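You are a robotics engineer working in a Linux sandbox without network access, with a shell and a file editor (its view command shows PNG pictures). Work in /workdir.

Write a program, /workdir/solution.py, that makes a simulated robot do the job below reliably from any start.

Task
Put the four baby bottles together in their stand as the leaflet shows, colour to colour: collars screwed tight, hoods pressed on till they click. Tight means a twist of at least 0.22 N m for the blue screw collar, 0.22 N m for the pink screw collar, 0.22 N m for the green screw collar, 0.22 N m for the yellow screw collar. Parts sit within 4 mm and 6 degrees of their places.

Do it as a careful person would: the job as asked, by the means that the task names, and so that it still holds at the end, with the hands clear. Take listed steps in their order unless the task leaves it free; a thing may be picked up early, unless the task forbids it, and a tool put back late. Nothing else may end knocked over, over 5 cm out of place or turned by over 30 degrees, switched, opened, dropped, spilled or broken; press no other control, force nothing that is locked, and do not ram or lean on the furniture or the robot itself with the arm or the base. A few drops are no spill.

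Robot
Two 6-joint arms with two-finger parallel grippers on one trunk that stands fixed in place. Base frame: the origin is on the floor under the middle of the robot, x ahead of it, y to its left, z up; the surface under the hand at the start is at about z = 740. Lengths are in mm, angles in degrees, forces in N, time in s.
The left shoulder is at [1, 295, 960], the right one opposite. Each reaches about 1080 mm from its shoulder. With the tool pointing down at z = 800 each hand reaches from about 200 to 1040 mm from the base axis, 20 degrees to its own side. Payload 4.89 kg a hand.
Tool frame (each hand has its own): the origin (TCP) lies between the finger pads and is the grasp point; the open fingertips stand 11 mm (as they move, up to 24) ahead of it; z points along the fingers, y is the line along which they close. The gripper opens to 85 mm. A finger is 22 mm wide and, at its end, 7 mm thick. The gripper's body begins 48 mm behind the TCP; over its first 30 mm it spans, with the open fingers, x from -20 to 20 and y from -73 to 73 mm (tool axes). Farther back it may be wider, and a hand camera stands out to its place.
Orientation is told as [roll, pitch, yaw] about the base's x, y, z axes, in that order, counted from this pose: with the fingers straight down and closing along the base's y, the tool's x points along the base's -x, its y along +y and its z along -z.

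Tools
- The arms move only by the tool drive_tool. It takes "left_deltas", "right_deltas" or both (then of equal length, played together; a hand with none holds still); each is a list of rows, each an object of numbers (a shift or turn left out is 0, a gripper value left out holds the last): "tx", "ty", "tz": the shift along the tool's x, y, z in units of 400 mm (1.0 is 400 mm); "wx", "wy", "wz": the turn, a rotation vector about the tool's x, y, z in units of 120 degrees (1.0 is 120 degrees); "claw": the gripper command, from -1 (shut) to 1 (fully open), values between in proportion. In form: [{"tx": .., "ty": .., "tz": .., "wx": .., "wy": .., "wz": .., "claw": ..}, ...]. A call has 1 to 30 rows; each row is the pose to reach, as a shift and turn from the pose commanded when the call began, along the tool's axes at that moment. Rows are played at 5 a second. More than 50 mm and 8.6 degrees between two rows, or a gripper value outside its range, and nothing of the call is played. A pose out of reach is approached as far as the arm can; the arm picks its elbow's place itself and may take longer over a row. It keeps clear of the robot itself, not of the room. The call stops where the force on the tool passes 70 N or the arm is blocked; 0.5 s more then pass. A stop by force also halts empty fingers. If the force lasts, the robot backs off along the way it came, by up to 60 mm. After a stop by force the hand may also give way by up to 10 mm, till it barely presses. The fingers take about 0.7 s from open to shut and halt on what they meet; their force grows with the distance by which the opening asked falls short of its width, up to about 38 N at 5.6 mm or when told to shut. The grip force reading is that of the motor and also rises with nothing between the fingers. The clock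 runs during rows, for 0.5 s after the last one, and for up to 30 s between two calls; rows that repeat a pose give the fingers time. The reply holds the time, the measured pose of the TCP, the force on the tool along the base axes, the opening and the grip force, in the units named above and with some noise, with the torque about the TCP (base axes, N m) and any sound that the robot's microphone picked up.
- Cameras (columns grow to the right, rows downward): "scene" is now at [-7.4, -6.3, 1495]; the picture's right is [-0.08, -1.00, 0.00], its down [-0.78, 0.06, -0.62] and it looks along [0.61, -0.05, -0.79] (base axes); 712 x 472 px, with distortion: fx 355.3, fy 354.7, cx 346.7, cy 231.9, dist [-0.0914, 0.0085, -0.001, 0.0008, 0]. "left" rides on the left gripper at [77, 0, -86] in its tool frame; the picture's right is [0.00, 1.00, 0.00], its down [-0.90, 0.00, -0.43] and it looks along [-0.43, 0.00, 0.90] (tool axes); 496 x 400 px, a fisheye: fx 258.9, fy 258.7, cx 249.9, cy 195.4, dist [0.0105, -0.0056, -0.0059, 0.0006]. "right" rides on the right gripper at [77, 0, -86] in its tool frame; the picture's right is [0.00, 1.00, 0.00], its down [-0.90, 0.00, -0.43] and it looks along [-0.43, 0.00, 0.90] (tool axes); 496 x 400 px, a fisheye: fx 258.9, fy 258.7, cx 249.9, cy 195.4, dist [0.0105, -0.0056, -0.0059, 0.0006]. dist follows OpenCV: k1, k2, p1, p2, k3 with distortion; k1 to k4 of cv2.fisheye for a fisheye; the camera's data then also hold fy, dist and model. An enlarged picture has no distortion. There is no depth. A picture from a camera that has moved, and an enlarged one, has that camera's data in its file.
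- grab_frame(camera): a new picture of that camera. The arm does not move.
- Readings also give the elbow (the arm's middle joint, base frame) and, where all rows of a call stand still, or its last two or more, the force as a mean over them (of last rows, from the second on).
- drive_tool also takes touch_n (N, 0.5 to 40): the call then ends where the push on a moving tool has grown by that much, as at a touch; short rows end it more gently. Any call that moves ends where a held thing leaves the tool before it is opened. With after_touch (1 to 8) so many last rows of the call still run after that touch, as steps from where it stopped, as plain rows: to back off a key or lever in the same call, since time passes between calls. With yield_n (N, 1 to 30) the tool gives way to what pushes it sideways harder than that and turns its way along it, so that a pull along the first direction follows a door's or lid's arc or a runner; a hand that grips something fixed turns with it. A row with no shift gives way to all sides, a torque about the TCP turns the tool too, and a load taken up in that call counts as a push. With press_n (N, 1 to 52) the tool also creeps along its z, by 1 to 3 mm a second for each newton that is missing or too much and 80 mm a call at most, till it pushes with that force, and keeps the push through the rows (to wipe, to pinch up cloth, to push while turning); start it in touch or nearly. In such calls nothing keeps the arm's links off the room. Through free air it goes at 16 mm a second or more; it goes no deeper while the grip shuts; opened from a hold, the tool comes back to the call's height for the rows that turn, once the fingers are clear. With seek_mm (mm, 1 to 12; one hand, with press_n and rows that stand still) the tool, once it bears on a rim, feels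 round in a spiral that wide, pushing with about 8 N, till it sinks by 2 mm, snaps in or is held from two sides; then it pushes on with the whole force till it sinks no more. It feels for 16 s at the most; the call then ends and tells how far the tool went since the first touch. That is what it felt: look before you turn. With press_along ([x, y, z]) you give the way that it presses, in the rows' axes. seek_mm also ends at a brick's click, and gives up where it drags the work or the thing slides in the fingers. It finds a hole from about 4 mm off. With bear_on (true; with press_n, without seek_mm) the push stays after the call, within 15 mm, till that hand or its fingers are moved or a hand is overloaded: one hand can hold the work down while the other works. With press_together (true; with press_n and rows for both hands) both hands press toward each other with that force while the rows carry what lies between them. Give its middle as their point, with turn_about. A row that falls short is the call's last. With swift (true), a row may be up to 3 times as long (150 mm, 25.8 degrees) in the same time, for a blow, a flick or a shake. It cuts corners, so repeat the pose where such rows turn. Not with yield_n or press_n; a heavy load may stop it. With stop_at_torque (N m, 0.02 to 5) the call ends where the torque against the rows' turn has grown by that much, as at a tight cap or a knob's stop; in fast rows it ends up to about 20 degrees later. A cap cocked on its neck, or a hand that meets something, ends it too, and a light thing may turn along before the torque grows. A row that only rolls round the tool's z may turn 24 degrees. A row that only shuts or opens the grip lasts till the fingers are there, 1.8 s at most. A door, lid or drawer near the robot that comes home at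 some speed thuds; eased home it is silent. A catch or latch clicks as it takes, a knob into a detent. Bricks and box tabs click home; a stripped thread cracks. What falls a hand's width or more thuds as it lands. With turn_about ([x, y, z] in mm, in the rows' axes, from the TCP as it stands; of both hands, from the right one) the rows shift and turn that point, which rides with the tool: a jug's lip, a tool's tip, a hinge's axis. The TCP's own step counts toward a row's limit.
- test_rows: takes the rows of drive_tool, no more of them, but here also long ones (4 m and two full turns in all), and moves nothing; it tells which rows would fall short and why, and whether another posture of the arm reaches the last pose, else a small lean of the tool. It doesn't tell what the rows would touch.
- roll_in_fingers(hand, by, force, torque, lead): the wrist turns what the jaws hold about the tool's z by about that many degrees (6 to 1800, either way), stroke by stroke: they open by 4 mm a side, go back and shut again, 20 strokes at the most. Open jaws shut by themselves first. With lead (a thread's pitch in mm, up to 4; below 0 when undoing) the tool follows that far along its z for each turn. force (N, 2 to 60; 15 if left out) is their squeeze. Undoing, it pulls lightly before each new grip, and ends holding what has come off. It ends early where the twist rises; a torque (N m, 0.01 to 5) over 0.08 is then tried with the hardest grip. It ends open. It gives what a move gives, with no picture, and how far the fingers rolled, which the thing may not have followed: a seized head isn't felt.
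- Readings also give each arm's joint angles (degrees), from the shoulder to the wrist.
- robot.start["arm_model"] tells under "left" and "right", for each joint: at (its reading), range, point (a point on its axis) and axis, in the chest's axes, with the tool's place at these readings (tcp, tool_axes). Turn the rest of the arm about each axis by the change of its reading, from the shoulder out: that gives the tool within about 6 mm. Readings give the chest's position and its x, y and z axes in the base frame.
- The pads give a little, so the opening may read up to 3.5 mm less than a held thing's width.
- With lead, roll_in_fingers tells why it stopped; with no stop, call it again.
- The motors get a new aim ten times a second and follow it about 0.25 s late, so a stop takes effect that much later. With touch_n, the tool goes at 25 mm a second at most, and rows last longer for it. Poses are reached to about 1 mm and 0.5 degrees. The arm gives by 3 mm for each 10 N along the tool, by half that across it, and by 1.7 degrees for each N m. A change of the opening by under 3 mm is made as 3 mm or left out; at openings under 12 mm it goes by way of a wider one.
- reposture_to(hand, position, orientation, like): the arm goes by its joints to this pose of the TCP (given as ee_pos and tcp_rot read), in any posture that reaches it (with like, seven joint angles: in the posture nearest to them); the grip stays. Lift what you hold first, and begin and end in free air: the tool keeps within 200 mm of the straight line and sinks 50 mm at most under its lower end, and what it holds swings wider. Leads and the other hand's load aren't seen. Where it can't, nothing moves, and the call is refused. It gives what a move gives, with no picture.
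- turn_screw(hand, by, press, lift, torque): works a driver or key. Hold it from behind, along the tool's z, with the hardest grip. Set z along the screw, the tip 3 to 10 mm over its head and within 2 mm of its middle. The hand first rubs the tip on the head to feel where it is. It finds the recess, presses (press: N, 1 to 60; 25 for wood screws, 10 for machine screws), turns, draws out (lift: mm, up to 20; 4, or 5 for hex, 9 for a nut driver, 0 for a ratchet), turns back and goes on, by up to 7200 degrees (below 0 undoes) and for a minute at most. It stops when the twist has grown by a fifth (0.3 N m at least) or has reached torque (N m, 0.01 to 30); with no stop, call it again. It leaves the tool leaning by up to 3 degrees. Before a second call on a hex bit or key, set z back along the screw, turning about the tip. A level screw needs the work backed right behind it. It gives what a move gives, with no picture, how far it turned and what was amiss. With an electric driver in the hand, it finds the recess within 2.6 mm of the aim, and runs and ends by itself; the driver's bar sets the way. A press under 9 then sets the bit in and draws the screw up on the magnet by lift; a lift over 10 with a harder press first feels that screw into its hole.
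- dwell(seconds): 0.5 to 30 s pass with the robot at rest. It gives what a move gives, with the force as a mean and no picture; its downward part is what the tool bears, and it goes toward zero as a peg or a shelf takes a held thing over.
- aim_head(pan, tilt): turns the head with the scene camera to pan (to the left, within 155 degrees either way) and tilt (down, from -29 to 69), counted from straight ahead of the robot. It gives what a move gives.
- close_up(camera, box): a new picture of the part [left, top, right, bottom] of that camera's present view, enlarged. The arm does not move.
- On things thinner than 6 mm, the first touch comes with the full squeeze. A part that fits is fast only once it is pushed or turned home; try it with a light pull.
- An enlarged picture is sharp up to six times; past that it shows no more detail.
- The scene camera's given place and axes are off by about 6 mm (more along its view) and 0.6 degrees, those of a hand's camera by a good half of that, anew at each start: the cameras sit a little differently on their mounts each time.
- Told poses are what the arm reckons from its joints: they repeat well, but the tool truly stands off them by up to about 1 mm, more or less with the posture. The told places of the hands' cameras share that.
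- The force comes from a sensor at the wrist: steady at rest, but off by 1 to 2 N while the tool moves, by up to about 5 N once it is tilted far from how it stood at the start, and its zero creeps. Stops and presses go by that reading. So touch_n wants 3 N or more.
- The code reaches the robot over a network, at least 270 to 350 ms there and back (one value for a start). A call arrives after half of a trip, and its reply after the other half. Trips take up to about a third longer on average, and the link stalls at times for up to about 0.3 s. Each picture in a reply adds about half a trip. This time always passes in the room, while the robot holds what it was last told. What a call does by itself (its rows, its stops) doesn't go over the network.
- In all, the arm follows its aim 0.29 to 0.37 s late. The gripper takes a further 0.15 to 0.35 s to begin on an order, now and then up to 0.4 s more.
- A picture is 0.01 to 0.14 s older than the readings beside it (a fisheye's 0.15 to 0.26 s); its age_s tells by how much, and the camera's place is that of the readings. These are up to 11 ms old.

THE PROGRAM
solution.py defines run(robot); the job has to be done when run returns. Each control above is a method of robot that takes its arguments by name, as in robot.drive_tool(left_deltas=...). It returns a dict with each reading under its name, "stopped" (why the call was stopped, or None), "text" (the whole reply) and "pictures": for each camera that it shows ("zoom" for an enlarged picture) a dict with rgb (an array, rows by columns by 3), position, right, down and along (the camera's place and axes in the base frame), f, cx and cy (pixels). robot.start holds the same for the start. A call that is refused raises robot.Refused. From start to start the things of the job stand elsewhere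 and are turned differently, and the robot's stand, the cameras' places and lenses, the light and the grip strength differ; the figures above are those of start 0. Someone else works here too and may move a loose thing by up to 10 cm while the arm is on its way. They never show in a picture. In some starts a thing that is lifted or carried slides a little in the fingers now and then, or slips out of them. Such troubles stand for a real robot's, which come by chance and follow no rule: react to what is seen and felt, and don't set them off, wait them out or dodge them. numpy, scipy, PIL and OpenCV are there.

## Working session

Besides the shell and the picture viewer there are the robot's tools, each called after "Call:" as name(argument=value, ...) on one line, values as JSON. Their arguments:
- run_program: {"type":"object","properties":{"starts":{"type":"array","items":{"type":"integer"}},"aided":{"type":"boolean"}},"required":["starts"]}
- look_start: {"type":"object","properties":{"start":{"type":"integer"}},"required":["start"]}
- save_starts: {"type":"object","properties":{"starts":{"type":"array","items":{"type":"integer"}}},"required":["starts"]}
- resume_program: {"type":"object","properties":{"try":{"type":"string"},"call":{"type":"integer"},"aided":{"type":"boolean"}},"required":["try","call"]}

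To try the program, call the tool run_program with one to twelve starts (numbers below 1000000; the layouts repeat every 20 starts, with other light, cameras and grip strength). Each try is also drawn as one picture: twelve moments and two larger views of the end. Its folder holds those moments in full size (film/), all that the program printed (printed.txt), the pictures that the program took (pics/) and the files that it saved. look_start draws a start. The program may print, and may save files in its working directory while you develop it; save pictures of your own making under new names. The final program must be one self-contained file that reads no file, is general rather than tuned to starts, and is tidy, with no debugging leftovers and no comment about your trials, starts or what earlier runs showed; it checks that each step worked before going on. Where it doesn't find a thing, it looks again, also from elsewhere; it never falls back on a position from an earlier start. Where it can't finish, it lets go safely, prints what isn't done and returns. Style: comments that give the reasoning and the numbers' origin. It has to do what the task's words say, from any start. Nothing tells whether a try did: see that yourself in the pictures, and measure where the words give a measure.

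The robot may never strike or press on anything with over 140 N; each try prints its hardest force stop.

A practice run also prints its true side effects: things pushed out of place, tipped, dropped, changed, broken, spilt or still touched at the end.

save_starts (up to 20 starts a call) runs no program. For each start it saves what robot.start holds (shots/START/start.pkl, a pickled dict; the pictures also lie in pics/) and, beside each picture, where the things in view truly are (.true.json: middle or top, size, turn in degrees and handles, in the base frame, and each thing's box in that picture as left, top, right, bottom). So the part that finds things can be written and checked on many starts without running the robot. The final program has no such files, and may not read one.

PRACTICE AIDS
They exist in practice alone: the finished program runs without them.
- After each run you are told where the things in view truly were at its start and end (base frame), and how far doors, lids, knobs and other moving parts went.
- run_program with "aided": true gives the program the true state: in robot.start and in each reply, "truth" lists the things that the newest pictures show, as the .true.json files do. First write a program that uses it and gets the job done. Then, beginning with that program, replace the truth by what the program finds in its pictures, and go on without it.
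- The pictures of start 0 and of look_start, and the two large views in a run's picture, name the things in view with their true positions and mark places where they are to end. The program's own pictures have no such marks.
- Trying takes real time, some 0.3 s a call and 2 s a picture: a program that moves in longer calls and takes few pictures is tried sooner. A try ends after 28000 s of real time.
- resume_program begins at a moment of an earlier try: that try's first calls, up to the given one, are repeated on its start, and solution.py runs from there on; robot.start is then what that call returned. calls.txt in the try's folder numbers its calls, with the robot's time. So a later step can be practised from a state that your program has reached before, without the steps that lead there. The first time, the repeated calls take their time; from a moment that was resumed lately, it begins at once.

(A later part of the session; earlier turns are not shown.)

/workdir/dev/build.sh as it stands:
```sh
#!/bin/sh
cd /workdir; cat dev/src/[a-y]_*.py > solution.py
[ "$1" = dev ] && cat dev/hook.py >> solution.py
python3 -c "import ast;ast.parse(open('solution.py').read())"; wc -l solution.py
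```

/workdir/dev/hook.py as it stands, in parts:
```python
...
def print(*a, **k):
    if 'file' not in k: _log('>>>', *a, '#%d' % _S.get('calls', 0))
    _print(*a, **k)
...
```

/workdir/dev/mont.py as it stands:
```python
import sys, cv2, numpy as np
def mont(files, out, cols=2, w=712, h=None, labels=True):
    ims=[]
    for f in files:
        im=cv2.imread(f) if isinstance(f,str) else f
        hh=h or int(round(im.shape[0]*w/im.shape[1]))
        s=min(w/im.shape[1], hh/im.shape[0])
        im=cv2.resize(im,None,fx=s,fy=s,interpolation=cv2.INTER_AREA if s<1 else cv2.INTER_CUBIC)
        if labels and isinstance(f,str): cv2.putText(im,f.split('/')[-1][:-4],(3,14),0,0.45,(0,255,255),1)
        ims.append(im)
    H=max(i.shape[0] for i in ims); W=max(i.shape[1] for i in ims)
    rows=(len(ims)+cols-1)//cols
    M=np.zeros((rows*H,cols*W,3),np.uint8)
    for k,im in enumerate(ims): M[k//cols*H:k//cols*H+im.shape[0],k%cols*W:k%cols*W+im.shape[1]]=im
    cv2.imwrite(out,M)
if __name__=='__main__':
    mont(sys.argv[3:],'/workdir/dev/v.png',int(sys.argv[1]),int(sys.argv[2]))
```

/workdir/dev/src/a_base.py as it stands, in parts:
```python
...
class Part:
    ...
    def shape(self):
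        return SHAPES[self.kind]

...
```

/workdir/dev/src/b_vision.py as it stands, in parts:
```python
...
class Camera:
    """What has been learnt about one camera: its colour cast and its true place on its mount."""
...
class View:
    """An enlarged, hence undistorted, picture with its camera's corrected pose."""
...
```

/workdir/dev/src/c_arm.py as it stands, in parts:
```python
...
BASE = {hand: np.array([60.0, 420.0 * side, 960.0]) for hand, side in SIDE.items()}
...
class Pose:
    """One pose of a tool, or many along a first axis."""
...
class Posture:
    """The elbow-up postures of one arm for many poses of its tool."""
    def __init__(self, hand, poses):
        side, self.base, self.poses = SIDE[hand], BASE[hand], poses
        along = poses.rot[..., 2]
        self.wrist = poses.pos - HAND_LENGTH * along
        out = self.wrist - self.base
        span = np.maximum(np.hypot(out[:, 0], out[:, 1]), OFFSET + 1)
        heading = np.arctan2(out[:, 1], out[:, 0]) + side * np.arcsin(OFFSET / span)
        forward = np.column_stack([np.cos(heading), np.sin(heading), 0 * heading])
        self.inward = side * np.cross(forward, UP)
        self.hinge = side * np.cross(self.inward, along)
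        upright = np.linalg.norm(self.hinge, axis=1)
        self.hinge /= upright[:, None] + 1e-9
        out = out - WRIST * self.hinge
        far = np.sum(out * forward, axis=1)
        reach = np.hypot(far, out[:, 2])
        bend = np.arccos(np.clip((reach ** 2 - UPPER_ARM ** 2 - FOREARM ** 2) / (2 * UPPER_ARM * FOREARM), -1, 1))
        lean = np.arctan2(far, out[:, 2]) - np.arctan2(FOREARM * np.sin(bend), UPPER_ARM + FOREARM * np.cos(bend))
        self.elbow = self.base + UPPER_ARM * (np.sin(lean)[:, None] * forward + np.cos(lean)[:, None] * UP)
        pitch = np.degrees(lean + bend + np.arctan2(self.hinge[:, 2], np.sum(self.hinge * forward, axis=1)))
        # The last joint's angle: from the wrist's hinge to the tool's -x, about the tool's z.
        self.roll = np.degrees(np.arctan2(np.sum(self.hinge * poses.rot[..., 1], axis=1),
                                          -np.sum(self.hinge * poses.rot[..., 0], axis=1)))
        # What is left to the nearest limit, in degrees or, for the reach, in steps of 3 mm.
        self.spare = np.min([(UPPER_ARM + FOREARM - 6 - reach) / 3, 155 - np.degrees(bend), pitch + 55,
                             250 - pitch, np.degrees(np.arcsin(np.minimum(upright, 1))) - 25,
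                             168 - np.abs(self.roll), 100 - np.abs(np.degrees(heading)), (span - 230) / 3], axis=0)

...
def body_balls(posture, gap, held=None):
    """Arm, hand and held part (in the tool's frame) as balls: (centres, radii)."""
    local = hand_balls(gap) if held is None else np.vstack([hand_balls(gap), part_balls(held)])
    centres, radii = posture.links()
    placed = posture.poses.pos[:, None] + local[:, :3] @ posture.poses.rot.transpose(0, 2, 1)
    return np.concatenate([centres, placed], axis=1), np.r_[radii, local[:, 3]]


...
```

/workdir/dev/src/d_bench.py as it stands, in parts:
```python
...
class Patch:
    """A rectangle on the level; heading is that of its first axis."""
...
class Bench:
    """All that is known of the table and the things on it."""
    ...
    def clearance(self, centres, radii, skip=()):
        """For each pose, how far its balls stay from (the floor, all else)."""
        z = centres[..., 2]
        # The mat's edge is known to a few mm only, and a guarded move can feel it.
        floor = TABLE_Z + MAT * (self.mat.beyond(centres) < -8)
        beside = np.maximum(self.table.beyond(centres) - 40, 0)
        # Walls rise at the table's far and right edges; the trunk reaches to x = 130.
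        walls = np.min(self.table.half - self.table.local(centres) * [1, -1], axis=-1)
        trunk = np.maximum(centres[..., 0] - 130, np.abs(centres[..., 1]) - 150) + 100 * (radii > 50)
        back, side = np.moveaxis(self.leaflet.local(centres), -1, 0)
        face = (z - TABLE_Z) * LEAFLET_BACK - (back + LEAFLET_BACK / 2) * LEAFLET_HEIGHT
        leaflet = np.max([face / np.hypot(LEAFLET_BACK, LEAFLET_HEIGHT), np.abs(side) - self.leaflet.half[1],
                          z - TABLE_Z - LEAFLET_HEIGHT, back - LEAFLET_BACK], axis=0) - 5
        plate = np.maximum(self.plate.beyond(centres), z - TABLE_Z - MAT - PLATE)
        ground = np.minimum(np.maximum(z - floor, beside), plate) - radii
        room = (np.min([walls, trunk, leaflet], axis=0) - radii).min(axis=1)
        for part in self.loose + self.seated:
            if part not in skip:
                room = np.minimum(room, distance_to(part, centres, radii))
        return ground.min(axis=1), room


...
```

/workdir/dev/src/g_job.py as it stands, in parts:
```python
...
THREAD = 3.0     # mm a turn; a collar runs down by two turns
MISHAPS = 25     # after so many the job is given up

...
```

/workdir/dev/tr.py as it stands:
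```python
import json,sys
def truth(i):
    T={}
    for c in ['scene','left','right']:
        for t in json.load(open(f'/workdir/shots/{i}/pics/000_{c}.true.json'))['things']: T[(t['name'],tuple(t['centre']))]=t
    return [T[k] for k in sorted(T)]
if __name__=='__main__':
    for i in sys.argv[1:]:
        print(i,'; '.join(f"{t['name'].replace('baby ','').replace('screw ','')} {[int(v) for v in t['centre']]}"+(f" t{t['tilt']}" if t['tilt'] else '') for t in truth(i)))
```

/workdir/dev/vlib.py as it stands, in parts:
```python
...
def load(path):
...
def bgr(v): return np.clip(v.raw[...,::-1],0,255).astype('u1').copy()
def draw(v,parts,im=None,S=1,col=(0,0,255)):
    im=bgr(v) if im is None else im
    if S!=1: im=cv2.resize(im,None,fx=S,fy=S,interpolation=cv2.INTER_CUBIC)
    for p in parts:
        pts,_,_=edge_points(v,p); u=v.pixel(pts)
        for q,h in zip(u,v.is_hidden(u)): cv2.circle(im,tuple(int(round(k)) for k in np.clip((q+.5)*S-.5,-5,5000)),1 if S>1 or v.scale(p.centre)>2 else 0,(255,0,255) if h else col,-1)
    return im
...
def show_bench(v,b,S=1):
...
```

```bash
cd /workdir; cat > dev/t8.py <<'EOF'
exec(open('/workdir/dev/vlib.py').read())
O=pickle.load(open('runs/011_start12/out.pk','rb'))
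for tag,hand,pos,rot,t in O:
    m=re.search(r'row (\d+): ([^;]*)',t); k=int(m.group(1))-5 if m else 26
    if k<0 or (m and 'other' in m.group(2)): continue
    P=Posture(hand,Pose(pos,rot)[k:k+1]); c,r=body_balls(P,85); c=c[0]
    s=''
    for nm,sl in (('fore',slice(12,21)),('w1',slice(21,26)),('w2',slice(26,30)),('w3',slice(30,36))):
        i=np.argmin((c[sl,0]-r[sl])); s+=' %s %s'%(nm,np.r_[c[sl][i,0]-r[sl][i],c[sl][i,1:]].round().astype(int))
    hub=P.wrist[0]-100*P.hinge[0]; far=hub-BASE[hand]; reach=np.sqrt(far@far-134**2); bend=np.degrees(np.arccos((reach**2-425**2-392**2)/(2*425*392)))
    print(tag,'HIT' if m else 'ok ',int(pos[k,0]),'bend %d sp %d'%(bend,P.spare[0]),s)
EOF
python3 dev/t8.py | cut -c1-260
```

```text
('down', -200, 760) HIT 230 bend 99 sp 37  fore [ 138  185 1292] w1 [ 138 -111 1002] w2 [ 131  -93 1002] w3 [ 188 -200 1022]
('down', -100, 760) HIT 230 bend 116 sp 38  fore [ 130  240 1328] w1 [ 131  -15 1002] w2 [ 122    1 1002] w3 [ 188 -100 1022]
('down', -100, 900) ok  140 bend 113 sp 33  fore [  53  334 1375] w1 [  54   -8 1142] w2 [  48   10 1142] w3 [  98 -100 1162]
('down', 0, 760) HIT 180 bend 134 sp 20  fore [ 100  295 1357] w1 [  78   83 1002] w2 [  69  100 1002] w3 [ 138    0 1022]
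('down', 0, 900) ok  140 bend 128 sp 26  fore [  15  421 1385] w1 [  45   87 1142] w2 [  38  105 1142] w3 [  98    0 1162]
('down', 100, 760) HIT 180 bend 149 sp 5  fore [  80  353 1375] w1 [  65  172 1002] w2 [  53  187 1002] w3 [ 138  100 1022]
('down', 100, 900) ok  140 bend 141 sp 13  fore [ -57  514 1368] w1 [  32  179 1142] w2 [  22  195 1142] w3 [  98  100 1162]
('down', 200, 760) HIT 230 bend 159 sp -4  fore [  60  401 1382] w1 [  92  240 1002] w2 [  76  248 1002] w3 [ 188  200 1022]
('down', 200, 900) ok  140 bend 151 sp 1  fore [-207  577 1286] w1 [  12  257 1142] w2 [  -2  269 1142] w3 [  98  200 1162]
('down', 280, 760) HIT 300 bend 159 sp -4  fore [  64  419 1382] w1 [ 154  282 1002] w2 [ 136  283 1002] w3 [ 258  280 1022]
('down', 280, 900) HIT 230 bend 152 sp -3  fore [-282  430 1263] w1 [  84  283 1142] w2 [  66  284 1142] w3 [ 188  280 1162]
('down', 350, 760) HIT 330 bend 159 sp -4  fore [  64  432 1382] w1 [ 150  471 1002] w2 [ 170  321 1002] w3 [ 288  350 1022]
('down', 350, 900) HIT 270 bend 152 sp -2  fore [-264  325 1265] w1 [  81  460 1142] w2 [ 112  311 1142] w3 [ 228  350 1162]
('down', 420, 760) HIT 340 bend 159 sp -4  fore [  60  444 1382] w1 [ 134  504 1002] w2 [ 191  363 1002] w3 [ 298  420 1022]
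('down', 420, 900) HIT 260 bend 153 sp -10  fore [-233  195 1221] w1 [  39  464 1142] w2 [ 127  340 1142] w3 [ 218  420 1162]
('hold', 200, 32, -60) HIT 430 bend 159 sp -4  fore [148 462 909] w1 [138 484 909] w2 [175 337 904] w3 [277 392 945]
('hold', 200, 32, -40) HIT 480 bend 152 sp 0  fore [187 444 863] w1 [181 467 863] w2 [196 317 849] w3 [268 343 945]
('hold', 200, 32, -20) HIT 460 bend 152 sp -16  fore [178 401 850] w1 [167 274 850] w2 [158 275 834] w3 [209 276 945]
('hold', 200, 32, 0) HIT 450 bend 148 sp -6  fore [197 339 851] w1 [147 221 851] w2 [139 225 835] w3 [186 200 945]
('hold', 200, 32, 20) HIT 300 bend 154 sp 0  fore [111 279 893] w1 [  7 203 893] w2 [ -2 218 885] w3 [ 49 124 945]
('hold', 200, 32, 40) ok  280 bend 147 sp 7  fore [ 113  266 1344] w1 [ 25 151 956] w2 [ 16 167 960] w3 [ 68  57 945]
('hold', 200, 45, -60) HIT 420 bend 158 sp -3  fore [167 449 950] w1 [160 472 950] w2 [178 321 944] w3 [285 360 991]
('hold', 200, 45, -40) HIT 430 bend 159 sp -4  fore [160 428 920] w1 [156 451 920] w2 [157 300 909] w3 [246 319 991]
('hold', 200, 45, -20) HIT 410 bend 159 sp -4  fore [152 394 907] w1 [132 268 907] w2 [120 270 893] w3 [194 263 991]
('hold', 200, 45, 0) HIT 360 bend 159 sp -4  fore [138 347 911] w1 [ 77 235 911] w2 [ 65 242 898] w3 [133 200 991]
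('hold', 200, 45, 20) ok  280 bend 158 sp -3  fore [111 296 945] w1 [ 12 214 945] w2 [  2 228 938] w3 [ 64 137 991]
('hold', 200, 45, 40) ok  280 bend 149 sp 5  fore [  98  316 1364] w1 [ 41 169 980] w2 [ 31 184 981] w3 [ 96  81 991]
('hold', 100, 32, -60) HIT 400 bend 153 sp 1  fore [182 407 870] w1 [175 280 870] w2 [162 281 857] w3 [247 292 945]
('hold', 100, 32, -40) HIT 400 bend 151 sp -13  fore [177 369 852] w1 [142 247 852] w2 [133 250 835] w3 [188 243 945]
('hold', 100, 32, -20) HIT 440 bend 144 sp -2  fore [215 307 850] w1 [154 195 850] w2 [146 200 833] w3 [189 176 945]
('hold', 100, 32, 0) HIT 440 bend 137 sp 13  fore [224 238 857] w1 [140 140 857] w2 [133 148 841] w3 [176 100 945]
('hold', 100, 32, 20) HIT 300 bend 140 sp 7  fore [ 127  201 1307] w1 [ 17 117 916] w2 [ 10 135 912] w3 [ 49  24 945]
('hold', 100, 32, 40) ok  280 bend 130 sp 10  fore [  99  241 1336] w1 [ 38  52 973] w2 [ 32  69 980] w3 [ 68 -43 945]
('hold', 100, 45, -60) HIT 350 bend 159 sp -4  fore [159 388 923] w1 [136 263 923] w2 [121 266 912] w3 [215 260 991]
('hold', 100, 45, -40) HIT 330 bend 159 sp -4  fore [142 355 908] w1 [ 87 240 908] w2 [ 76 246 894] w3 [146 219 991]
('hold', 100, 45, -20) ok  280 bend 157 sp -2  fore [118 300 911] w1 [ 22 213 911] w2 [ 14 224 897] w3 [ 64 163 991]
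('hold', 100, 45, 0) ok  280 bend 150 sp 4  fore [123 243 929] w1 [ 15 173 929] w2 [  7 188 920] w3 [ 53 100 991]
('hold', 100, 45, 20) ok  280 bend 143 sp 11  fore [ 104  263 1345] w1 [ 25 127 961] w2 [ 17 145 958] w3 [ 64  37 991]
('hold', 100, 45, 40) ok  280 bend 133 sp 20  fore [  95  280 1353] w1 [ 55  76 995] w2 [ 47  93 999] w3 [ 96 -19 991]
('hold', 0, 32, -60) HIT 350 bend 146 sp 0  fore [206 318 854] w1 [148 204 854] w2 [139 210 838] w3 [197 192 945]
('hold', 0, 32, -40) HIT 400 bend 139 sp 3  fore [227 267 850] w1 [153 162 850] w2 [146 168 833] w3 [188 143 945]
('hold', 0, 32, -20) HIT 430 bend 132 sp 13  fore [239 201 852] w1 [150 109 852] w2 [144 116 835] w3 [179  76 945]
('hold', 0, 32, 0) HIT 310 bend 132 sp 14  fore [ 137  156 1270] w1 [ 24  76 879] w2 [ 19  91 868] w3 [ 46   0 945]
('hold', 0, 32, 20) HIT 300 bend 125 sp 7  fore [ 107  186 1303] w1 [ 25  23 931] w2 [ 20  42 930] w3 [ 49 -76 945]
('hold', 0, 32, 40) ok  280 bend 113 sp 11  fore [ 100  196 1311] w1 [ 46 -49 981] w2 [ 42 -33 991] w3 [  68 -143  945]
('hold', 0, 45, -60) ok  280 bend 151 sp 3  fore [169 294 909] w1 [ 90 193 909] w2 [ 80 202 896] w3 [145 160 991]
('hold', 0, 45, -40) ok  280 bend 147 sp 7  fore [155 247 907] w1 [ 57 164 907] w2 [ 49 175 893] w3 [ 96 119 991]
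('hold', 0, 45, -20) ok  280 bend 142 sp 12  fore [ 141  210 1308] w1 [ 33 126 916] w2 [ 27 140 904] w3 [ 64  63 991]
('hold', 0, 45, 0) ok  280 bend 135 sp 19  fore [ 111  217 1321] w1 [ 24  83 938] w2 [ 18 100 930] w3 [ 53   0 991]
('hold', 0, 45, 20) ok  280 bend 127 sp 20  fore [  98  230 1331] w1 [ 34  33 972] w2 [ 28  52 970] w3 [ 64 -63 991]
('hold', 0, 45, 40) ok  280 bend 117 sp 22  fore [ 100  230 1331] w1 [  64  -22 1004] w2 [  58   -4 1009] w3 [  96 -119  991]
('hold', -100, 32, -60) HIT 340 bend 133 sp 11  fore [238 209 851] w1 [151 115 851] w2 [145 122 834] w3 [187  92 945]
('hold', -100, 32, -40) HIT 390 bend 126 sp 16  fore [ 231  184 1240] w1 [151  71 850] w2 [146  79 833] w3 [178  43 945]
('hold', -100, 32, -20) HIT 420 bend 119 sp 28  fore [ 208  162 1238] w1 [145  18 854] w2 [140  28 838] w3 [169 -24 945]
('hold', -100, 32, 0) HIT 310 bend 117 sp 12  fore [ 118  138 1261] w1 [ 29 -17 887] w2 [ 25  -1 877] w3 [  46 -100  945]
('hold', -100, 32, 20) HIT 440 bend 102 sp 8  fore [ 173  149 1247] w1 [153 -87 907] w2 [145 -70 902] w3 [ 189 -176  945]
('hold', -100, 45, -60) ok  280 bend 136 sp 18  fore [ 182  220 1297] w1 [103 103 907] w2 [ 96 114 893] w3 [145  60 991]
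('hold', -100, 45, -40) ok  280 bend 132 sp 22  fore [ 150  196 1295] w1 [ 66  72 908] w2 [ 60  85 895] w3 [ 96  19 991]
('hold', -100, 45, -20) ok  280 bend 127 sp 27  fore [ 121  184 1298] w1 [ 40  34 920] w2 [ 35  48 909] w3 [ 64 -37 991]
('hold', -100, 45, 0) ok  280 bend 119 sp 23  fore [ 103  184 1303] w1 [ 30 -11 944] w2 [ 26   6 938] w3 [  53 -100  991]
```

View /workdir/runs/011_start12/film.png

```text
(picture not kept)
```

```bash
cd /workdir; python3 - <<'EOF'
import re
s=open('dev/src/d_bench.py').read()
s=s.replace("""        # Walls rise at the table's far and right edges; the trunk reaches to x = 130.
""","""        # Walls rise at the table's far and right edges. The beam that carries the arms
        # reaches to x = 135 and z = 810; the head's mast stands on it.
""")
s=s.replace("""        trunk = np.maximum(centres[..., 0] - 130, np.abs(centres[..., 1]) - 150) + 100 * (radii > 50)
""","""        trunk = np.minimum(np.maximum(centres[..., 0] - 135, z - 810), np.linalg.norm(centres[..., :2], axis=-1) - 35)
""")
open('dev/src/d_bench.py','w').write(s)
s=open('dev/src/c_arm.py').read()
s=s.replace("155 - np.degrees(bend)","158 - np.degrees(bend)")
open('dev/src/c_arm.py','w').write(s)
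EOF
python3 dev/t6.py 4 12
python3 - <<'EOF'
exec(open('/workdir/dev/vlib.py').read())
V=load('/workdir/runs/010_start29/pics.pkl')
print([(i,v.tag,v.size.tolist()) for i,v in enumerate(V)])
cv2.imwrite('/workdir/dev/v.png',bgr(V[0]))
EOF
```

```text
4 green bottle [774. 358. 764.] 89 left -62 110 green 0.8s
4 blue bottle [765. 268. 764.] 89 left -62 113 blue 0.5s
4 yellow bottle [ 753. -262.  764.] 89 right -90 359 (array([ 475., -267.,  773.]), array([1., 0., 0.])) 5.9s
4 yellow bottle [ 475. -267.  773.] 90 right -35 80 yellow 0.3s
4 pink collar [328. 401. 756.] 0 left 15 49 pink 0.1s
4 clamp [('left', [0.9, -0.2, -0.5]), ('left', [0.9, -0.0, -0.5]), ('left', [0.9, -0.0, -0.5]), ('left', [0.9, -0.0, -0.5])] 0.7
12 vent [ 481. -409.  753.] 0 right 0 99 yellow 0.0s
12 clamp [('left', [0.9, -0.0, -0.5]), ('left', [0.9, -0.0, -0.5]), ('right', [0.9, -0.0, -0.5]), ('right', [0.9, 0.2, -0.5])] 0.7
[(0, 'tile', [712, 475]), (1, 'tile', [712, 475]), (2, 'wide', [496, 496]), (3, 'hover pink screw collar', [496, 496]), (4, 'hover teat', [496, 496]), (5, 'hover teat', [496, 496]), (6, 'rings', [496, 496]), (7, 'wide', [496, 496]), (8, 'hover blue screw collar', [496, 496]), (9, 'hover air vent', [496, 496]), (10, 'hover air vent', [496, 496]), (11, 'rings', [496, 496])]
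```

View /workdir/dev/v.png

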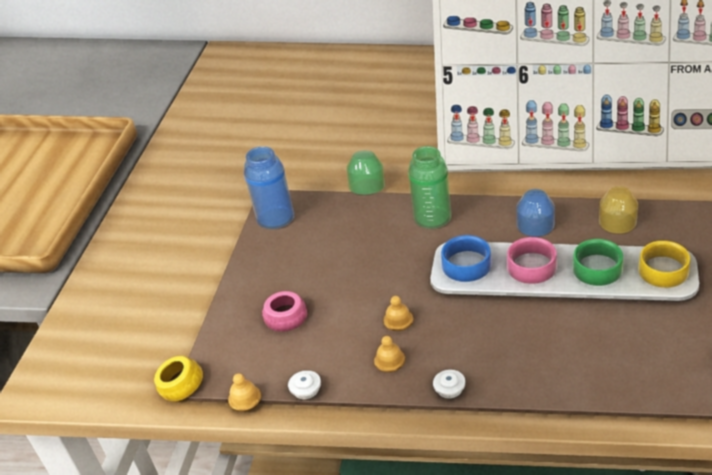

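```bash
cd /workdir
sed -i 's/^MISHAPS = 25 /MISHAPS = 25 /' dev/src/g_job.py; cat >> dev/hook.py <<'EOF'
MISHAPS = 3
EOF
dev/build.sh dev
```

```text
1813 solution.py
```

Call:
run_program(starts=[14,9], aided=true)

```text
start 14: the program ran to its end; ended at 545 s after 241 calls; force stops 0; side effects: none; picture: runs/012_start14/film.png
truly, at the start (base frame, mm): bottle stand middle [740.0, 10.0, 763.0], turned -90.0 degrees; blue baby bottle middle [833.0, 126.0, 797.0], turned -89.0 degrees; air vent middle [538.0, 331.0, 756.0], turned 46.0 degrees; teat middle [547.0, 238.0, 765.0], turned 84.0 degrees; pink baby bottle middle [821.0, -388.0, 797.0], turned -47.0 degrees; air vent middle [710.0, 396.0, 756.0], turned -176.0 degrees; teat middle [550.0, -6.0, 765.0], turned 131.0 degrees; green baby bottle middle [828.0, -16.0, 797.0], turned 2.0 degrees; air vent middle [546.0, -114.0, 756.0], turned -34.0 degrees; teat middle [648.0, 54.0, 765.0], turned -122.0 degrees; yellow baby bottle middle [955.0, -230.0, 790.0], turned 34.0 degrees; air vent middle [611.0, -310.0, 756.0], turned -94.0 degrees; teat middle [615.0, -395.0, 765.0], turned 92.0 degrees; blue screw collar middle [683.0, -251.0, 757.0], turned 165.0 degrees; blue bottle hood middle [828.0, 386.0, 770.0], turned 80.0 degrees; pink screw collar middle [639.0, 252.0, 757.0], turned -168.0 degrees
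truly, at the end (base frame, mm): bottle stand middle [740.0, 10.0, 763.0], turned -90.0 degrees; blue baby bottle middle [584.0, 135.0, 797.0], turned -48.0 degrees; air vent middle [538.0, 331.0, 756.0], turned 46.0 degrees; teat middle [547.0, 238.0, 765.0], turned 84.0 degrees; pink baby bottle middle [740.0, 49.0, 807.0], turned 109.0 degrees; air vent middle [710.0, 396.0, 756.0], turned -176.0 degrees; teat middle [550.0, -6.0, 765.0], turned 131.0 degrees; green baby bottle middle [740.0, -29.0, 807.0], turned 2.0 degrees; air vent middle [546.0, -114.0, 756.0], turned -34.0 degrees; teat middle [648.0, 54.0, 765.0], turned -122.0 degrees; yellow baby bottle middle [740.0, -106.0, 807.0], turned 50.0 degrees; air vent middle [611.0, -310.0, 756.0], turned -94.0 degrees; teat middle [615.0, -395.0, 765.0], turned 92.0 degrees; blue screw collar middle [683.0, -251.0, 757.0], turned 165.0 degrees; blue bottle hood middle [828.0, 386.0, 770.0], turned 80.0 degrees; pink screw collar middle [639.0, 252.0, 757.0], turned -168.0 degrees
201 s: the blue bottle does not sit straight
324 s: the pink bottle does not sit straight
467 s: the yellow bottle does not sit straight
514 s: the blue ring is not where it was in the stand
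Stopping: too many mishaps, last: the blue ring is not where it was in the stand
Not done: blue bottle not in place; pink bottle not in place; yellow bottle not in place; blue vent not in place; pink vent not in place; green vent not in place; yellow vent not in place; blue teat not in place; pink teat not in place; green teat not in place; yellow teat not in place; blue collar not in place; pink collar not in place; green collar not in place; yellow collar not in place; blue hood not in place; pink hood not in place; green hood not in place; yellow hood not in place; blue collar not tight; pink collar not tight; green collar not tight; yellow collar not tight; blue hood not clicked; pink hood not clicked; green hood not clicked; yellow hood not clicked

start 9: the program ran to its end; ended at 264 s after 112 calls; force stops 0; side effects: none; picture: runs/012_start9/film.png
truly, at the start (base frame, mm): bottle stand middle [840.0, 10.0, 763.0], turned -90.0 degrees; blue baby bottle middle [929.0, 382.0, 797.0], turned 101.0 degrees; air vent middle [653.0, 127.0, 756.0], turned -49.0 degrees; teat middle [631.0, 341.0, 765.0], turned -79.0 degrees; pink baby bottle middle [871.0, -230.0, 797.0], turned 135.0 degrees; air vent middle [645.0, 279.0, 756.0], turned -11.0 degrees; teat middle [753.0, 197.0, 765.0], turned 64.0 degrees; green baby bottle middle [938.0, 181.0, 797.0], turned -87.0 degrees; air vent middle [675.0, -379.0, 756.0], turned 93.0 degrees; teat middle [691.0, 197.0, 765.0], turned 174.0 degrees; yellow baby bottle middle [1073.0, -290.0, 790.0], turned -115.0 degrees; air vent middle [704.0, -174.0, 756.0], turned -178.0 degrees; teat middle [741.0, -391.0, 765.0], turned 37.0 degrees; blue screw collar middle [674.0, -309.0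, 757.0], turned 94.0 degrees; blue bottle hood middle [931.0, 49.0, 770.0], turned 53.0 degrees; pink screw collar middle [754.0, 327.0, 757.0], turned 141.0 degrees
truly, at the end (base frame, mm): bottle stand middle [840.0, 10.0, 763.0], turned -90.0 degrees; blue baby bottle middle [929.0, 382.0, 797.0], turned 101.0 degrees; air vent middle [653.0, 127.0, 756.0], turned -49.0 degrees; teat middle [631.0, 341.0, 765.0], turned -79.0 degrees; pink baby bottle middle [840.0, 48.0, 807.0], turned 164.0 degrees; air vent middle [645.0, 279.0, 756.0], turned -11.0 degrees; teat middle [753.0, 197.0, 765.0], turned 64.0 degrees; green baby bottle middle [840.0, -29.0, 807.0], turned -162.0 degrees; air vent middle [675.0, -379.0, 756.0], turned 93.0 degrees; teat middle [691.0, 197.0, 765.0], turned 174.0 degrees; yellow baby bottle middle [840.0, -107.0, 807.0], turned -101.0 degrees; air vent middle [704.0, -174.0, 756.0], turned -178.0 degrees; teat middle [741.0, -391.0, 765.0], turned 37.0 degrees; blue screw collar middle [674.0, -309.0, 757.0], turned 94.0 degrees; blue bottle hood middle [931.0, 49.0, 770.0], turned 53.0 degrees; pink screw collar middle [754.0, 327.0, 757.0], turned 141.0 degrees
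146 s: the green bottle is not seen on its seat
201 s: the green bottle is not where it was
224 s: the green bottle is not where it was
247 s: the green bottle is not where it was
Stopping: too many mishaps, last: the green bottle is not where it was
Not done: blue bottle not in place; green bottle not in place; blue vent not in place; pink vent not in place; green vent not in place; yellow vent not in place; blue teat not in place; pink teat not in place; green teat not in place; yellow teat not in place; blue collar not in place; pink collar not in place; green collar not in place; yellow collar not in place; blue hood not in place; pink hood not in place; green hood not in place; yellow hood not in place; blue collar not tight; pink collar not tight; green collar not tight; yellow collar not tight; blue hood not clicked; pink hood not clicked; green hood not clicked; yellow hood not clicked
```

```bash
cd /workdir; cut -c1-200 runs/012_start14/log.txt | head -90; ls -la runs/012_start14 | head -20; du -sh runs/012*
```

```text
6 update v2 n=12 {'green bottle*': 1, 'teat': 3, 'vent': 2} 
6 update v3 n=20 {} 
14 calibrate 7 [array([-1.5, -1.1,  1.8, -0.2, -0. , -0.1]), array([-0.2,  0.6, -0.9, -0. , -0. , -0. ]), array([ 0., -0., -0.,  0.,  0., -0.])] stand [737.5  10.2] 269.8 
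20 calibrate 10 [array([-0.5, -0.9,  1.4, -0.2, -0.1, -0.1]), array([-0.6,  2.2, -3. , -0.1, -0.1, -0. ]), array([-0.,  0.,  0., -0., -0.,  0.])] stand [739.9  11.1] 269.9 
26 calibrate 14 [array([-0.5, -0.8,  1.4, -0.2, -0.1, -0. ]), array([-1.9,  2.3, -3.8, -0.1,  0. , -0.1]), array([-0.,  0., -0.,  0.,  0.,  0.])] stand [739.9  11.8] 270.0 
31 calibrate 17 [array([-0.5, -0.9,  1.4, -0.2, -0.1, -0. ]), array([-1.3,  2.2, -3.9, -0. , -0. , -0.1]), array([ 0., -0.,  0.,  0., -0.,  0.])] stand [739.8  11.3] 270.0 
42 calibrate 20 [array([-0.5, -0.9,  1.4, -0.2, -0.1, -0. ]), array([-1.3,  2.2, -3.9, -0. , -0. , -0.1]), array([ 0.9,  0.5,  2.9, -0. ,  0.1, -0. ])] stand [739.8  11.3] 270.0 
47 calibrate 23 [array([-0.6, -0.9,  1.4, -0.1, -0.1, -0.1]), array([-1.3,  2.3, -4. , -0. , -0. ,  0. ]), array([ 1. , -2. ,  4.5, -0.2,  0.1, -0. ])] stand [739.7  11.3] 269.9 
52 calibrate 27 [array([-0.6, -0.9,  1.4, -0.1, -0.1, -0.1]), array([-1.2,  2.6, -4.1,  0. , -0. ,  0.2]), array([ 1.1,  0.1,  5.6, -0. , -0. ,  0.1])] stand [739.5  11. ] 269.7 
58 calibrate 30 [array([-0.7, -1. ,  1.4, -0.1, -0.1, -0.2]), array([-1.3,  3. , -4.5,  0.1, -0. ,  0.3]), array([1.5, 0.8, 4.7, 0.1, 0.1, 0.3])] stand [739.4  10.5] 269.6 
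64 update v13 n=12 {'teat': 3, 'vent': 2} 
64 update v14 n=20 {'blue bottle*': 1} 
64 route none 
64 route green bottle [829.3 -16.1 797. ] t0.0 right slant 0 cost 51 -> green seat #27 
72 update v15 n=20 {'yellow bottle*': 1} 
72    m 16 tried green bottle [827.3 -16.6 798.9] t0.6 d [-1.6 -2.2  1.9] s0.70 ERR [-0.7 -0.6  1.9] tt0
72    m 16 gauge green bottle [827.8 -16.1 797.4] t0.8 d [0.5 0.5 0.4] s0.67 ERR [-0.2 -0.1  0.4] tt0
72 route green bottle [827.8 -16.1 797.4] t0.8 right slant 0 cost 52 -> green seat #30 
78    m 17 tried green bottle [827.1 -16.7 799.7] t0.2 d [-0.7 -0.6  2.3] s0.75 ERR [-0.9 -0.7  2.7] tt0
78    m 17 gauge green bottle [827.9 -16.5 797.8] t0.6 d [0.8 0.2 0.8] s0.67 ERR [-0.1 -0.5  0.8] tt0
84 feel right short -0.1 off [ 0.2 -0.  -0.1] F [0.0, -0.2, 0.4] 
87 grip right gap 47.3 f 33 F [0.0, -0.3, 0.5] 
90    m 18 check_held green bottle [767.  -22.3 847.2] t0.2 d [ 0.2 -0.4 -0.1] s0.55 ERR [-0.  -0.3  1.2] tt1
90    m 18 check_held green bottle [767.  -22.3 847.2] t0.2 d [ 0.2 -0.4 -0.1] s0.56 ERR [ 0.  -0.3  1.2] tt1
90    m 18 check_top green ring [739.7 -29.2 768. ] t1.1 d [ 0.6 -0.6  0. ] s0.66 
96 feel right short 0.4 off [ 0.1 -0.2  0.4] F [0.0, -0.2, 1.0] 
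100    m 19 put green bottle [740.3 -29.3 810. ] t1.5 d [ 0.7 -0.1  2.9] s0.73 ERR [ 0.3 -0.3  3. ] tt0
100 route none 
100 route blue bottle [833.8 127.9 797. ] t0.0 left slant 0 cost 49 -> blue seat #44 
111 update v20 n=19 {'yellow bottle*': 1} 
111    m 21 tried blue bottle [832.8 127.1 801.6] t0.2 d [-1.2  0.4  4.6] s0.78 ERR [-0.2  1.1  4.6] tt0
111    m 21 gauge blue bottle [834.  127.1 797.5] t0.8 d [1.3 0.1 0.5] s0.65 ERR [1.  1.1 0.5] tt0
111 route blue bottle [834.  127.1 797.5] t0.8 left slant 0 cost 50 -> blue seat #48 
115    m 22 tried blue bottle [833.2 127.4 800.9] t0.3 d [-0.8  0.2  3.4] s0.76 ERR [0.2 1.4 3.9] tt0
115    m 22 gauge blue bottle [834.5 126.9 797.8] t1.0 d [ 1.3 -0.5  0.8] s0.61 ERR [1.5 0.9 0.8] tt0
122 feel left short 0.1 off [-0.2 -0.2  0.1] F [0.4, -0.3, 0.0] 
125 grip left gap 47.6 f 33 F [-0.4, -0.4, 0.9] 
128    m 23 check_held blue bottle [767.3 121.  847.7] t0.7 d [-0.4  1.6  0.8] s0.57 ERR [1.3 1.  1.7] tt1
128    m 23 check_held blue bottle [767.2 121.  847.8] t0.8 d [-0.5  1.7  0.9] s0.57 ERR [1.2 1.  1.8] tt1
128    m 23 check_top blue ring [740.9 128.1 768.2] t0.7 d [0.6 0.6 0.2] s0.71 
134 feel left short 0.7 off [0.5 0.2 0.7] F [0.0, 0.2, -0.5] 
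138    m 24 put blue bottle [741.2 128.2 810.8] t1.1 d [0.4 0.  3.6] s0.75 ERR [1.2 1.2 3.8] tt0
138 route blue bottle [741.2 128.2 810.8] t1.1 left slant 0 cost 83 -> blue seat #62 
141    m 25 tried blue bottle [737.4 130.4 811. ] t4.5 d [-3.8  2.2  0.2] s0.52 ERR [-2.6  3.4  4. ] tt0
141    m 25 tried blue bottle [747.  121.8 784.5] t87.2 d [-5.2  2.9  3.5] s0.26 ERR [  7.   -5.2 -22.5] tt0
141    m 25 tried blue bottle [747.3 122.7 780.8] t89.3 d [-2.   7.4 -0.2] s0.31 ERR [  7.3  -4.3 -26.2] tt0
141    m 25 tried blue bottle [740.7 128.1 810.6] t1.3 d [-1.9  0.   3.6] s0.59 ERR [0.7 1.1 3.6] tt0
141    m 25 gauge blue bottle [742.2 127.3 807.2] t0.6 d [ 1.5 -0.8  0.2] s0.43 ERR [2.2 0.3 0.2] tt0
150 feel left short 0.5 off [0.5 0.  0.5] F [-0.2, -0.2, 0.1] 
153 grip left gap 47.3 f 34 F [-0.3, -0.2, 0.3] 
156    m 26 check_held blue bottle [765.  115.7 848.5] t0.9 d [-0.1  1.6  1. ] s0.54 ERR [2.  0.7 1.5] tt0
156    m 26 check_held blue bottle [764.5 116.  849.1] t0.4 d [-0.6  1.9  1.6] s0.58 ERR [1.5 1.  2.1] tt0
156    m 26 check_top blue ring [741.1 127.9 768.3] t1.3 d [ 0.3 -0.3  0.1] s0.70 
162 feel left short 0.5 off [0.4 0.6 0.5] F [0.1, -0.1, 1.6] 
167    m 27 put blue bottle [741.  128.6 810.9] t1.1 d [0.  0.7 3.7] s0.75 ERR [1.  1.6 3.9] tt0
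167 route blue bottle [741.  128.6 810.9] t1.1 left slant 0 cost 86 -> blue seat #76 
170    m 28 tried blue bottle [739.9 129.2 810.9] t0.6 d [-1.2  0.6 -0.1] s0.51 ERR [-0.1  2.2  3.9] tt0
170    m 28 tried blue bottle [747.2 121.7 784.1] t86.8 d [-5.1  2.7  3.1] s0.26 ERR [  7.2  -5.3 -22.9] tt0
170    m 28 tried blue bottle [747.6 122.5 780.2] t89.5 d [-1.6  7.2 -0.8] s0.31 ERR [  7.6  -4.5 -26.8] tt0
170    m 28 tried blue bottle [743.5 129.2 807.1] t1.8 d [0.6 0.8 0.1] s0.46 ERR [3.5 2.2 0.1] tt0
170    m 28 gauge blue bottle [742.4 127.5 807.2] t0.7 d [ 2.5 -1.7  0.2] s0.44 ERR [2.4 0.5 0.2] tt0
170 route blue bottle [742.4 127.5 807.2] t0.7 left slant 0 cost 85 -> blue seat #78 
175    m 29 tried blue bottle [740.6 128.6 810.7] t1.1 d [-1.8  1.1  3.5] s0.60 ERR [0.6 1.6 3.7] tt0
175    m 29 tried blue bottle [740.6 128.6 810.8] t1.1 d [-1.9  0.   3.8] s0.60 ERR [0.6 1.6 3.8] tt0
175    m 29 tried blue bottle [748.  124.  784.9] t93.3 d [-2.9  6.3  3.9] s0.25 ERR [  8.   -3.  -22.1] tt0
175    m 29 tried blue bottle [746.2 113.5 781.3] t86.1 d [-0.6 -0.5  0.3] s0.22 ERR [  6.2 -13.5 -25.7] tt0
175    m 29 gauge blue bottle [742.4 128.6 807.3] t0.5 d [ 1.8 -0.   0.3] s0.48 ERR [2.4 1.6 0.3] tt0
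184 feel left short 0.0 off [ 0.  -0.5  0. ] F [0.1, 0.2, 0.0] 
187 grip left gap 47.9 f 34 F [-0.1, -0.3, -0.2] 
190    m 30 check_held blue bottle [768.6 129.1 847.9] t1.1 d [-0.9  0.9  0.9] s0.52 ERR [1.6 1.1 0.9] tt1
190    m 30 check_held blue bottle [768.1 129.2 848.5] t0.8 d [-1.4  1.   1.4] s0.55 ERR [1.1 1.2 1.5] tt1
190    m 30 check_top blue ring [740.8 128.1 768.4] t1.8 d [-0.3  0.2  0.1] s0.72 
196 feel left short 0.4 off [-0.2 -0.4  0.4] F [-0.2, -0.4, 0.6] 
201    m 31 put blue bottle [740.2 128.  811.1] t1.0 d [-0.5 -0.2  3.7] s0.73 ERR [0.2 1.  4.1] tt0
201 >>> 201 s: the blue bottle does not sit straight #92
210 update v33 n=19 {'yellow bottle*': 1} 
210 update v34 n=19 {} 
210 route pink bottle [ 826.2 -390.3  790. ] t0.0 right slant 0 cost 56 -> pink seat #98 
218 update v35 n=19 {} 
218    m 36 tried pink bottle [ 819.8 -387.2  799.4] t0.1 d [-3.2  4.2  9.4] s0.70 ERR [-1.2  0.8  2.4] tt0
218    m 36 gauge pink bottle [ 820.5 -388.   797.3] t0.8 d [ 0.7 -0.8  0.3] s0.65 ERR [-0.5 -0.   0.3] tt0
218 route pink bottle [ 820.5 -388.   797.3] t0.8 right slant 0 cost 61 -> pink seat #101 
223    m 37 tried pink bottle [ 819.7 -388.3  799.6] t0.2 d [-0.8 -0.2  2.2] s0.73 ERR [-1.3 -0.3  2.6] tt0
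223    m 37 gauge pink bottle [ 820.5 -388.4  797.8] t0.5 d [ 0.8 -0.2  0.8] s0.65 ERR [-0.5 -0.4  0.8] tt0
229 feel right short 0.0 off [0.1 0.4 0. ] F [0.0, -0.2, 0.1] 
232 grip right gap 47.3 f 33 F [0.1, -0.1, 0.4] 
238    m 38 check_held pink bottle [761.5  68.9 922.2] t0.6 d [ 0.4 -0.6 -0.3] s0.58 ERR [ 0.5 -0.1  1.2] tt1
238    m 38 check_held pink bottle [761.5  68.9 922.3] t0.6 d [ 0.4 -0.6 -0.2] s0.58 ERR [ 0.5 -0.1  1.3] tt1
238    m 38 check_top pink ring [739.2  48.8 767.9] t0.5 d [-0.4 -0.7 -0.1] s0.63 
244 feel right short 0.4 off [0.5 0.2 0.4] F [-0.2, 0.1, 1.3] 
total 32048
drwxr-xr-x  4 agent agent    4096 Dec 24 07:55 .
drwxr-xr-x 19 agent agent    4096 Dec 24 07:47 ..
-rw-r--r--  1 agent agent    5212 Jan  1  1970 calls.txt
drwxr-xr-x  2 agent agent    4096 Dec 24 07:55 film
-rw-r--r--  1 agent agent 1501046 Jan  1  1970 film.png
-rw-r--r--  1 agent agent   22682 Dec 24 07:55 log.txt
drwxr-xr-x  2 agent agent    4096 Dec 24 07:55 pics
-rw-r--r--  1 agent agent     955 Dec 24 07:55 printed.txt
-rw-r--r--  1 agent agent   94732 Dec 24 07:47 solution.py
-rw-r--r--  1 agent agent  583767 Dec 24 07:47 v001.pk
-rw-r--r--  1 agent agent  578521 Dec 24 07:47 v002.pk
-rw-r--r--  1 agent agent  563585 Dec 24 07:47 v003.pk
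-rw-r--r--  1 agent agent  572891 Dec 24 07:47 v004.pk
-rw-r--r--  1 agent agent  351344 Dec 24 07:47 v005.pk
-rw-r--r--  1 agent agent  335852 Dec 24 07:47 v006.pk
-rw-r--r--  1 agent agent  325151 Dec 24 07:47 v007.pk
-rw-r--r--  1 agent agent  337686 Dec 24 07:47 v008.pk
-rw-r--r--  1 agent agent  403425 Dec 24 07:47 v009.pk
-rw-r--r--  1 agent agent  370769 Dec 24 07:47 v010.pk
65M	runs/012_start14
42M	runs/012_start9
```

```bash
cd /workdir; cat >> dev/vlib.py <<'EOF'
def loadv(run,n):
    d=pickle.load(open(glob.glob(f'/workdir/runs/{run}/v%03d.pk'%n)[0],'rb')); cam=Camera(); cam.cast=d['cast']; cam.error=d['error']
    v=View(dict(d['pic'],rgb=cv2.imdecode(d['jpg'],1)[...,::-1]),cam,d['mount']); v.hidden=cv2.imdecode(d['hidden'],0); v.d=d; v.rgb=cv2.imdecode(d['jpg'],1)
    v.drawn=[(w,s,Part(**a),Part(**p),g) for w,s,a,p,g in d['drawn']]; v.truth=d['truth']
    b=Bench(); B=d['bench']
    for k in ('table','mat','leaflet','plate'): setattr(b,k,B[k] and Patch(*B[k]))
    b.loose=[Part(**p) for p in B['loose']]; b.stacks={c:[Part(**p) for p in s] for c,s in B['stacks'].items()}; v.bench=b; v.after=[Part(**p) for p in d['after']]
    return v
def sheet(ims,cols,path='/workdir/dev/v.png'):
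    h=max(i.shape[0] for i in ims); w=max(i.shape[1] for i in ims); rows=-(-len(ims)//cols); S=np.zeros((rows*h,cols*w,3),'u1')
    for k,i in enumerate(ims): S[k//cols*h:k//cols*h+i.shape[0],k%cols*w:k%cols*w+i.shape[1]]=i
    cv2.imwrite(path,S)
EOF
cat > dev/sv.py <<'EOF'
"""sv.py RUN N[:k|r|b] ...  draws the last measure (or k-th; r raw; b bench; a all)"""
exec(open('/workdir/dev/vlib.py').read())
ims=[]
for a in sys.argv[2:]:
    n,_,k=a.partition(':'); v=loadv(sys.argv[1],int(n)); im=v.rgb.copy()
    if k=='b' or (not k and not v.drawn): v.bench.loose=v.after; im=show_bench(v,v.bench)
    elif k!='r':
        D=v.drawn if k=='a' else [v.drawn[int(k) if k else -1]]
        im=draw(v,[d[3] for d in D],im); cv2.putText(im,' '.join('%s %.2f'%(d[0],d[1]) for d in D[-2:]),(5,35),0,.5,(255,255,255),1)
    cv2.putText(im,n,(5,15),0,.5,(255,255,255),1); ims.append(im)
sheet(ims,min(len(ims),3 if ims[0].shape[1]<600 else 2))
EOF
python3 dev/sv.py 012_start14 22:0 22 23:a 24:r 24 16:0
```

```text
(no output)
```

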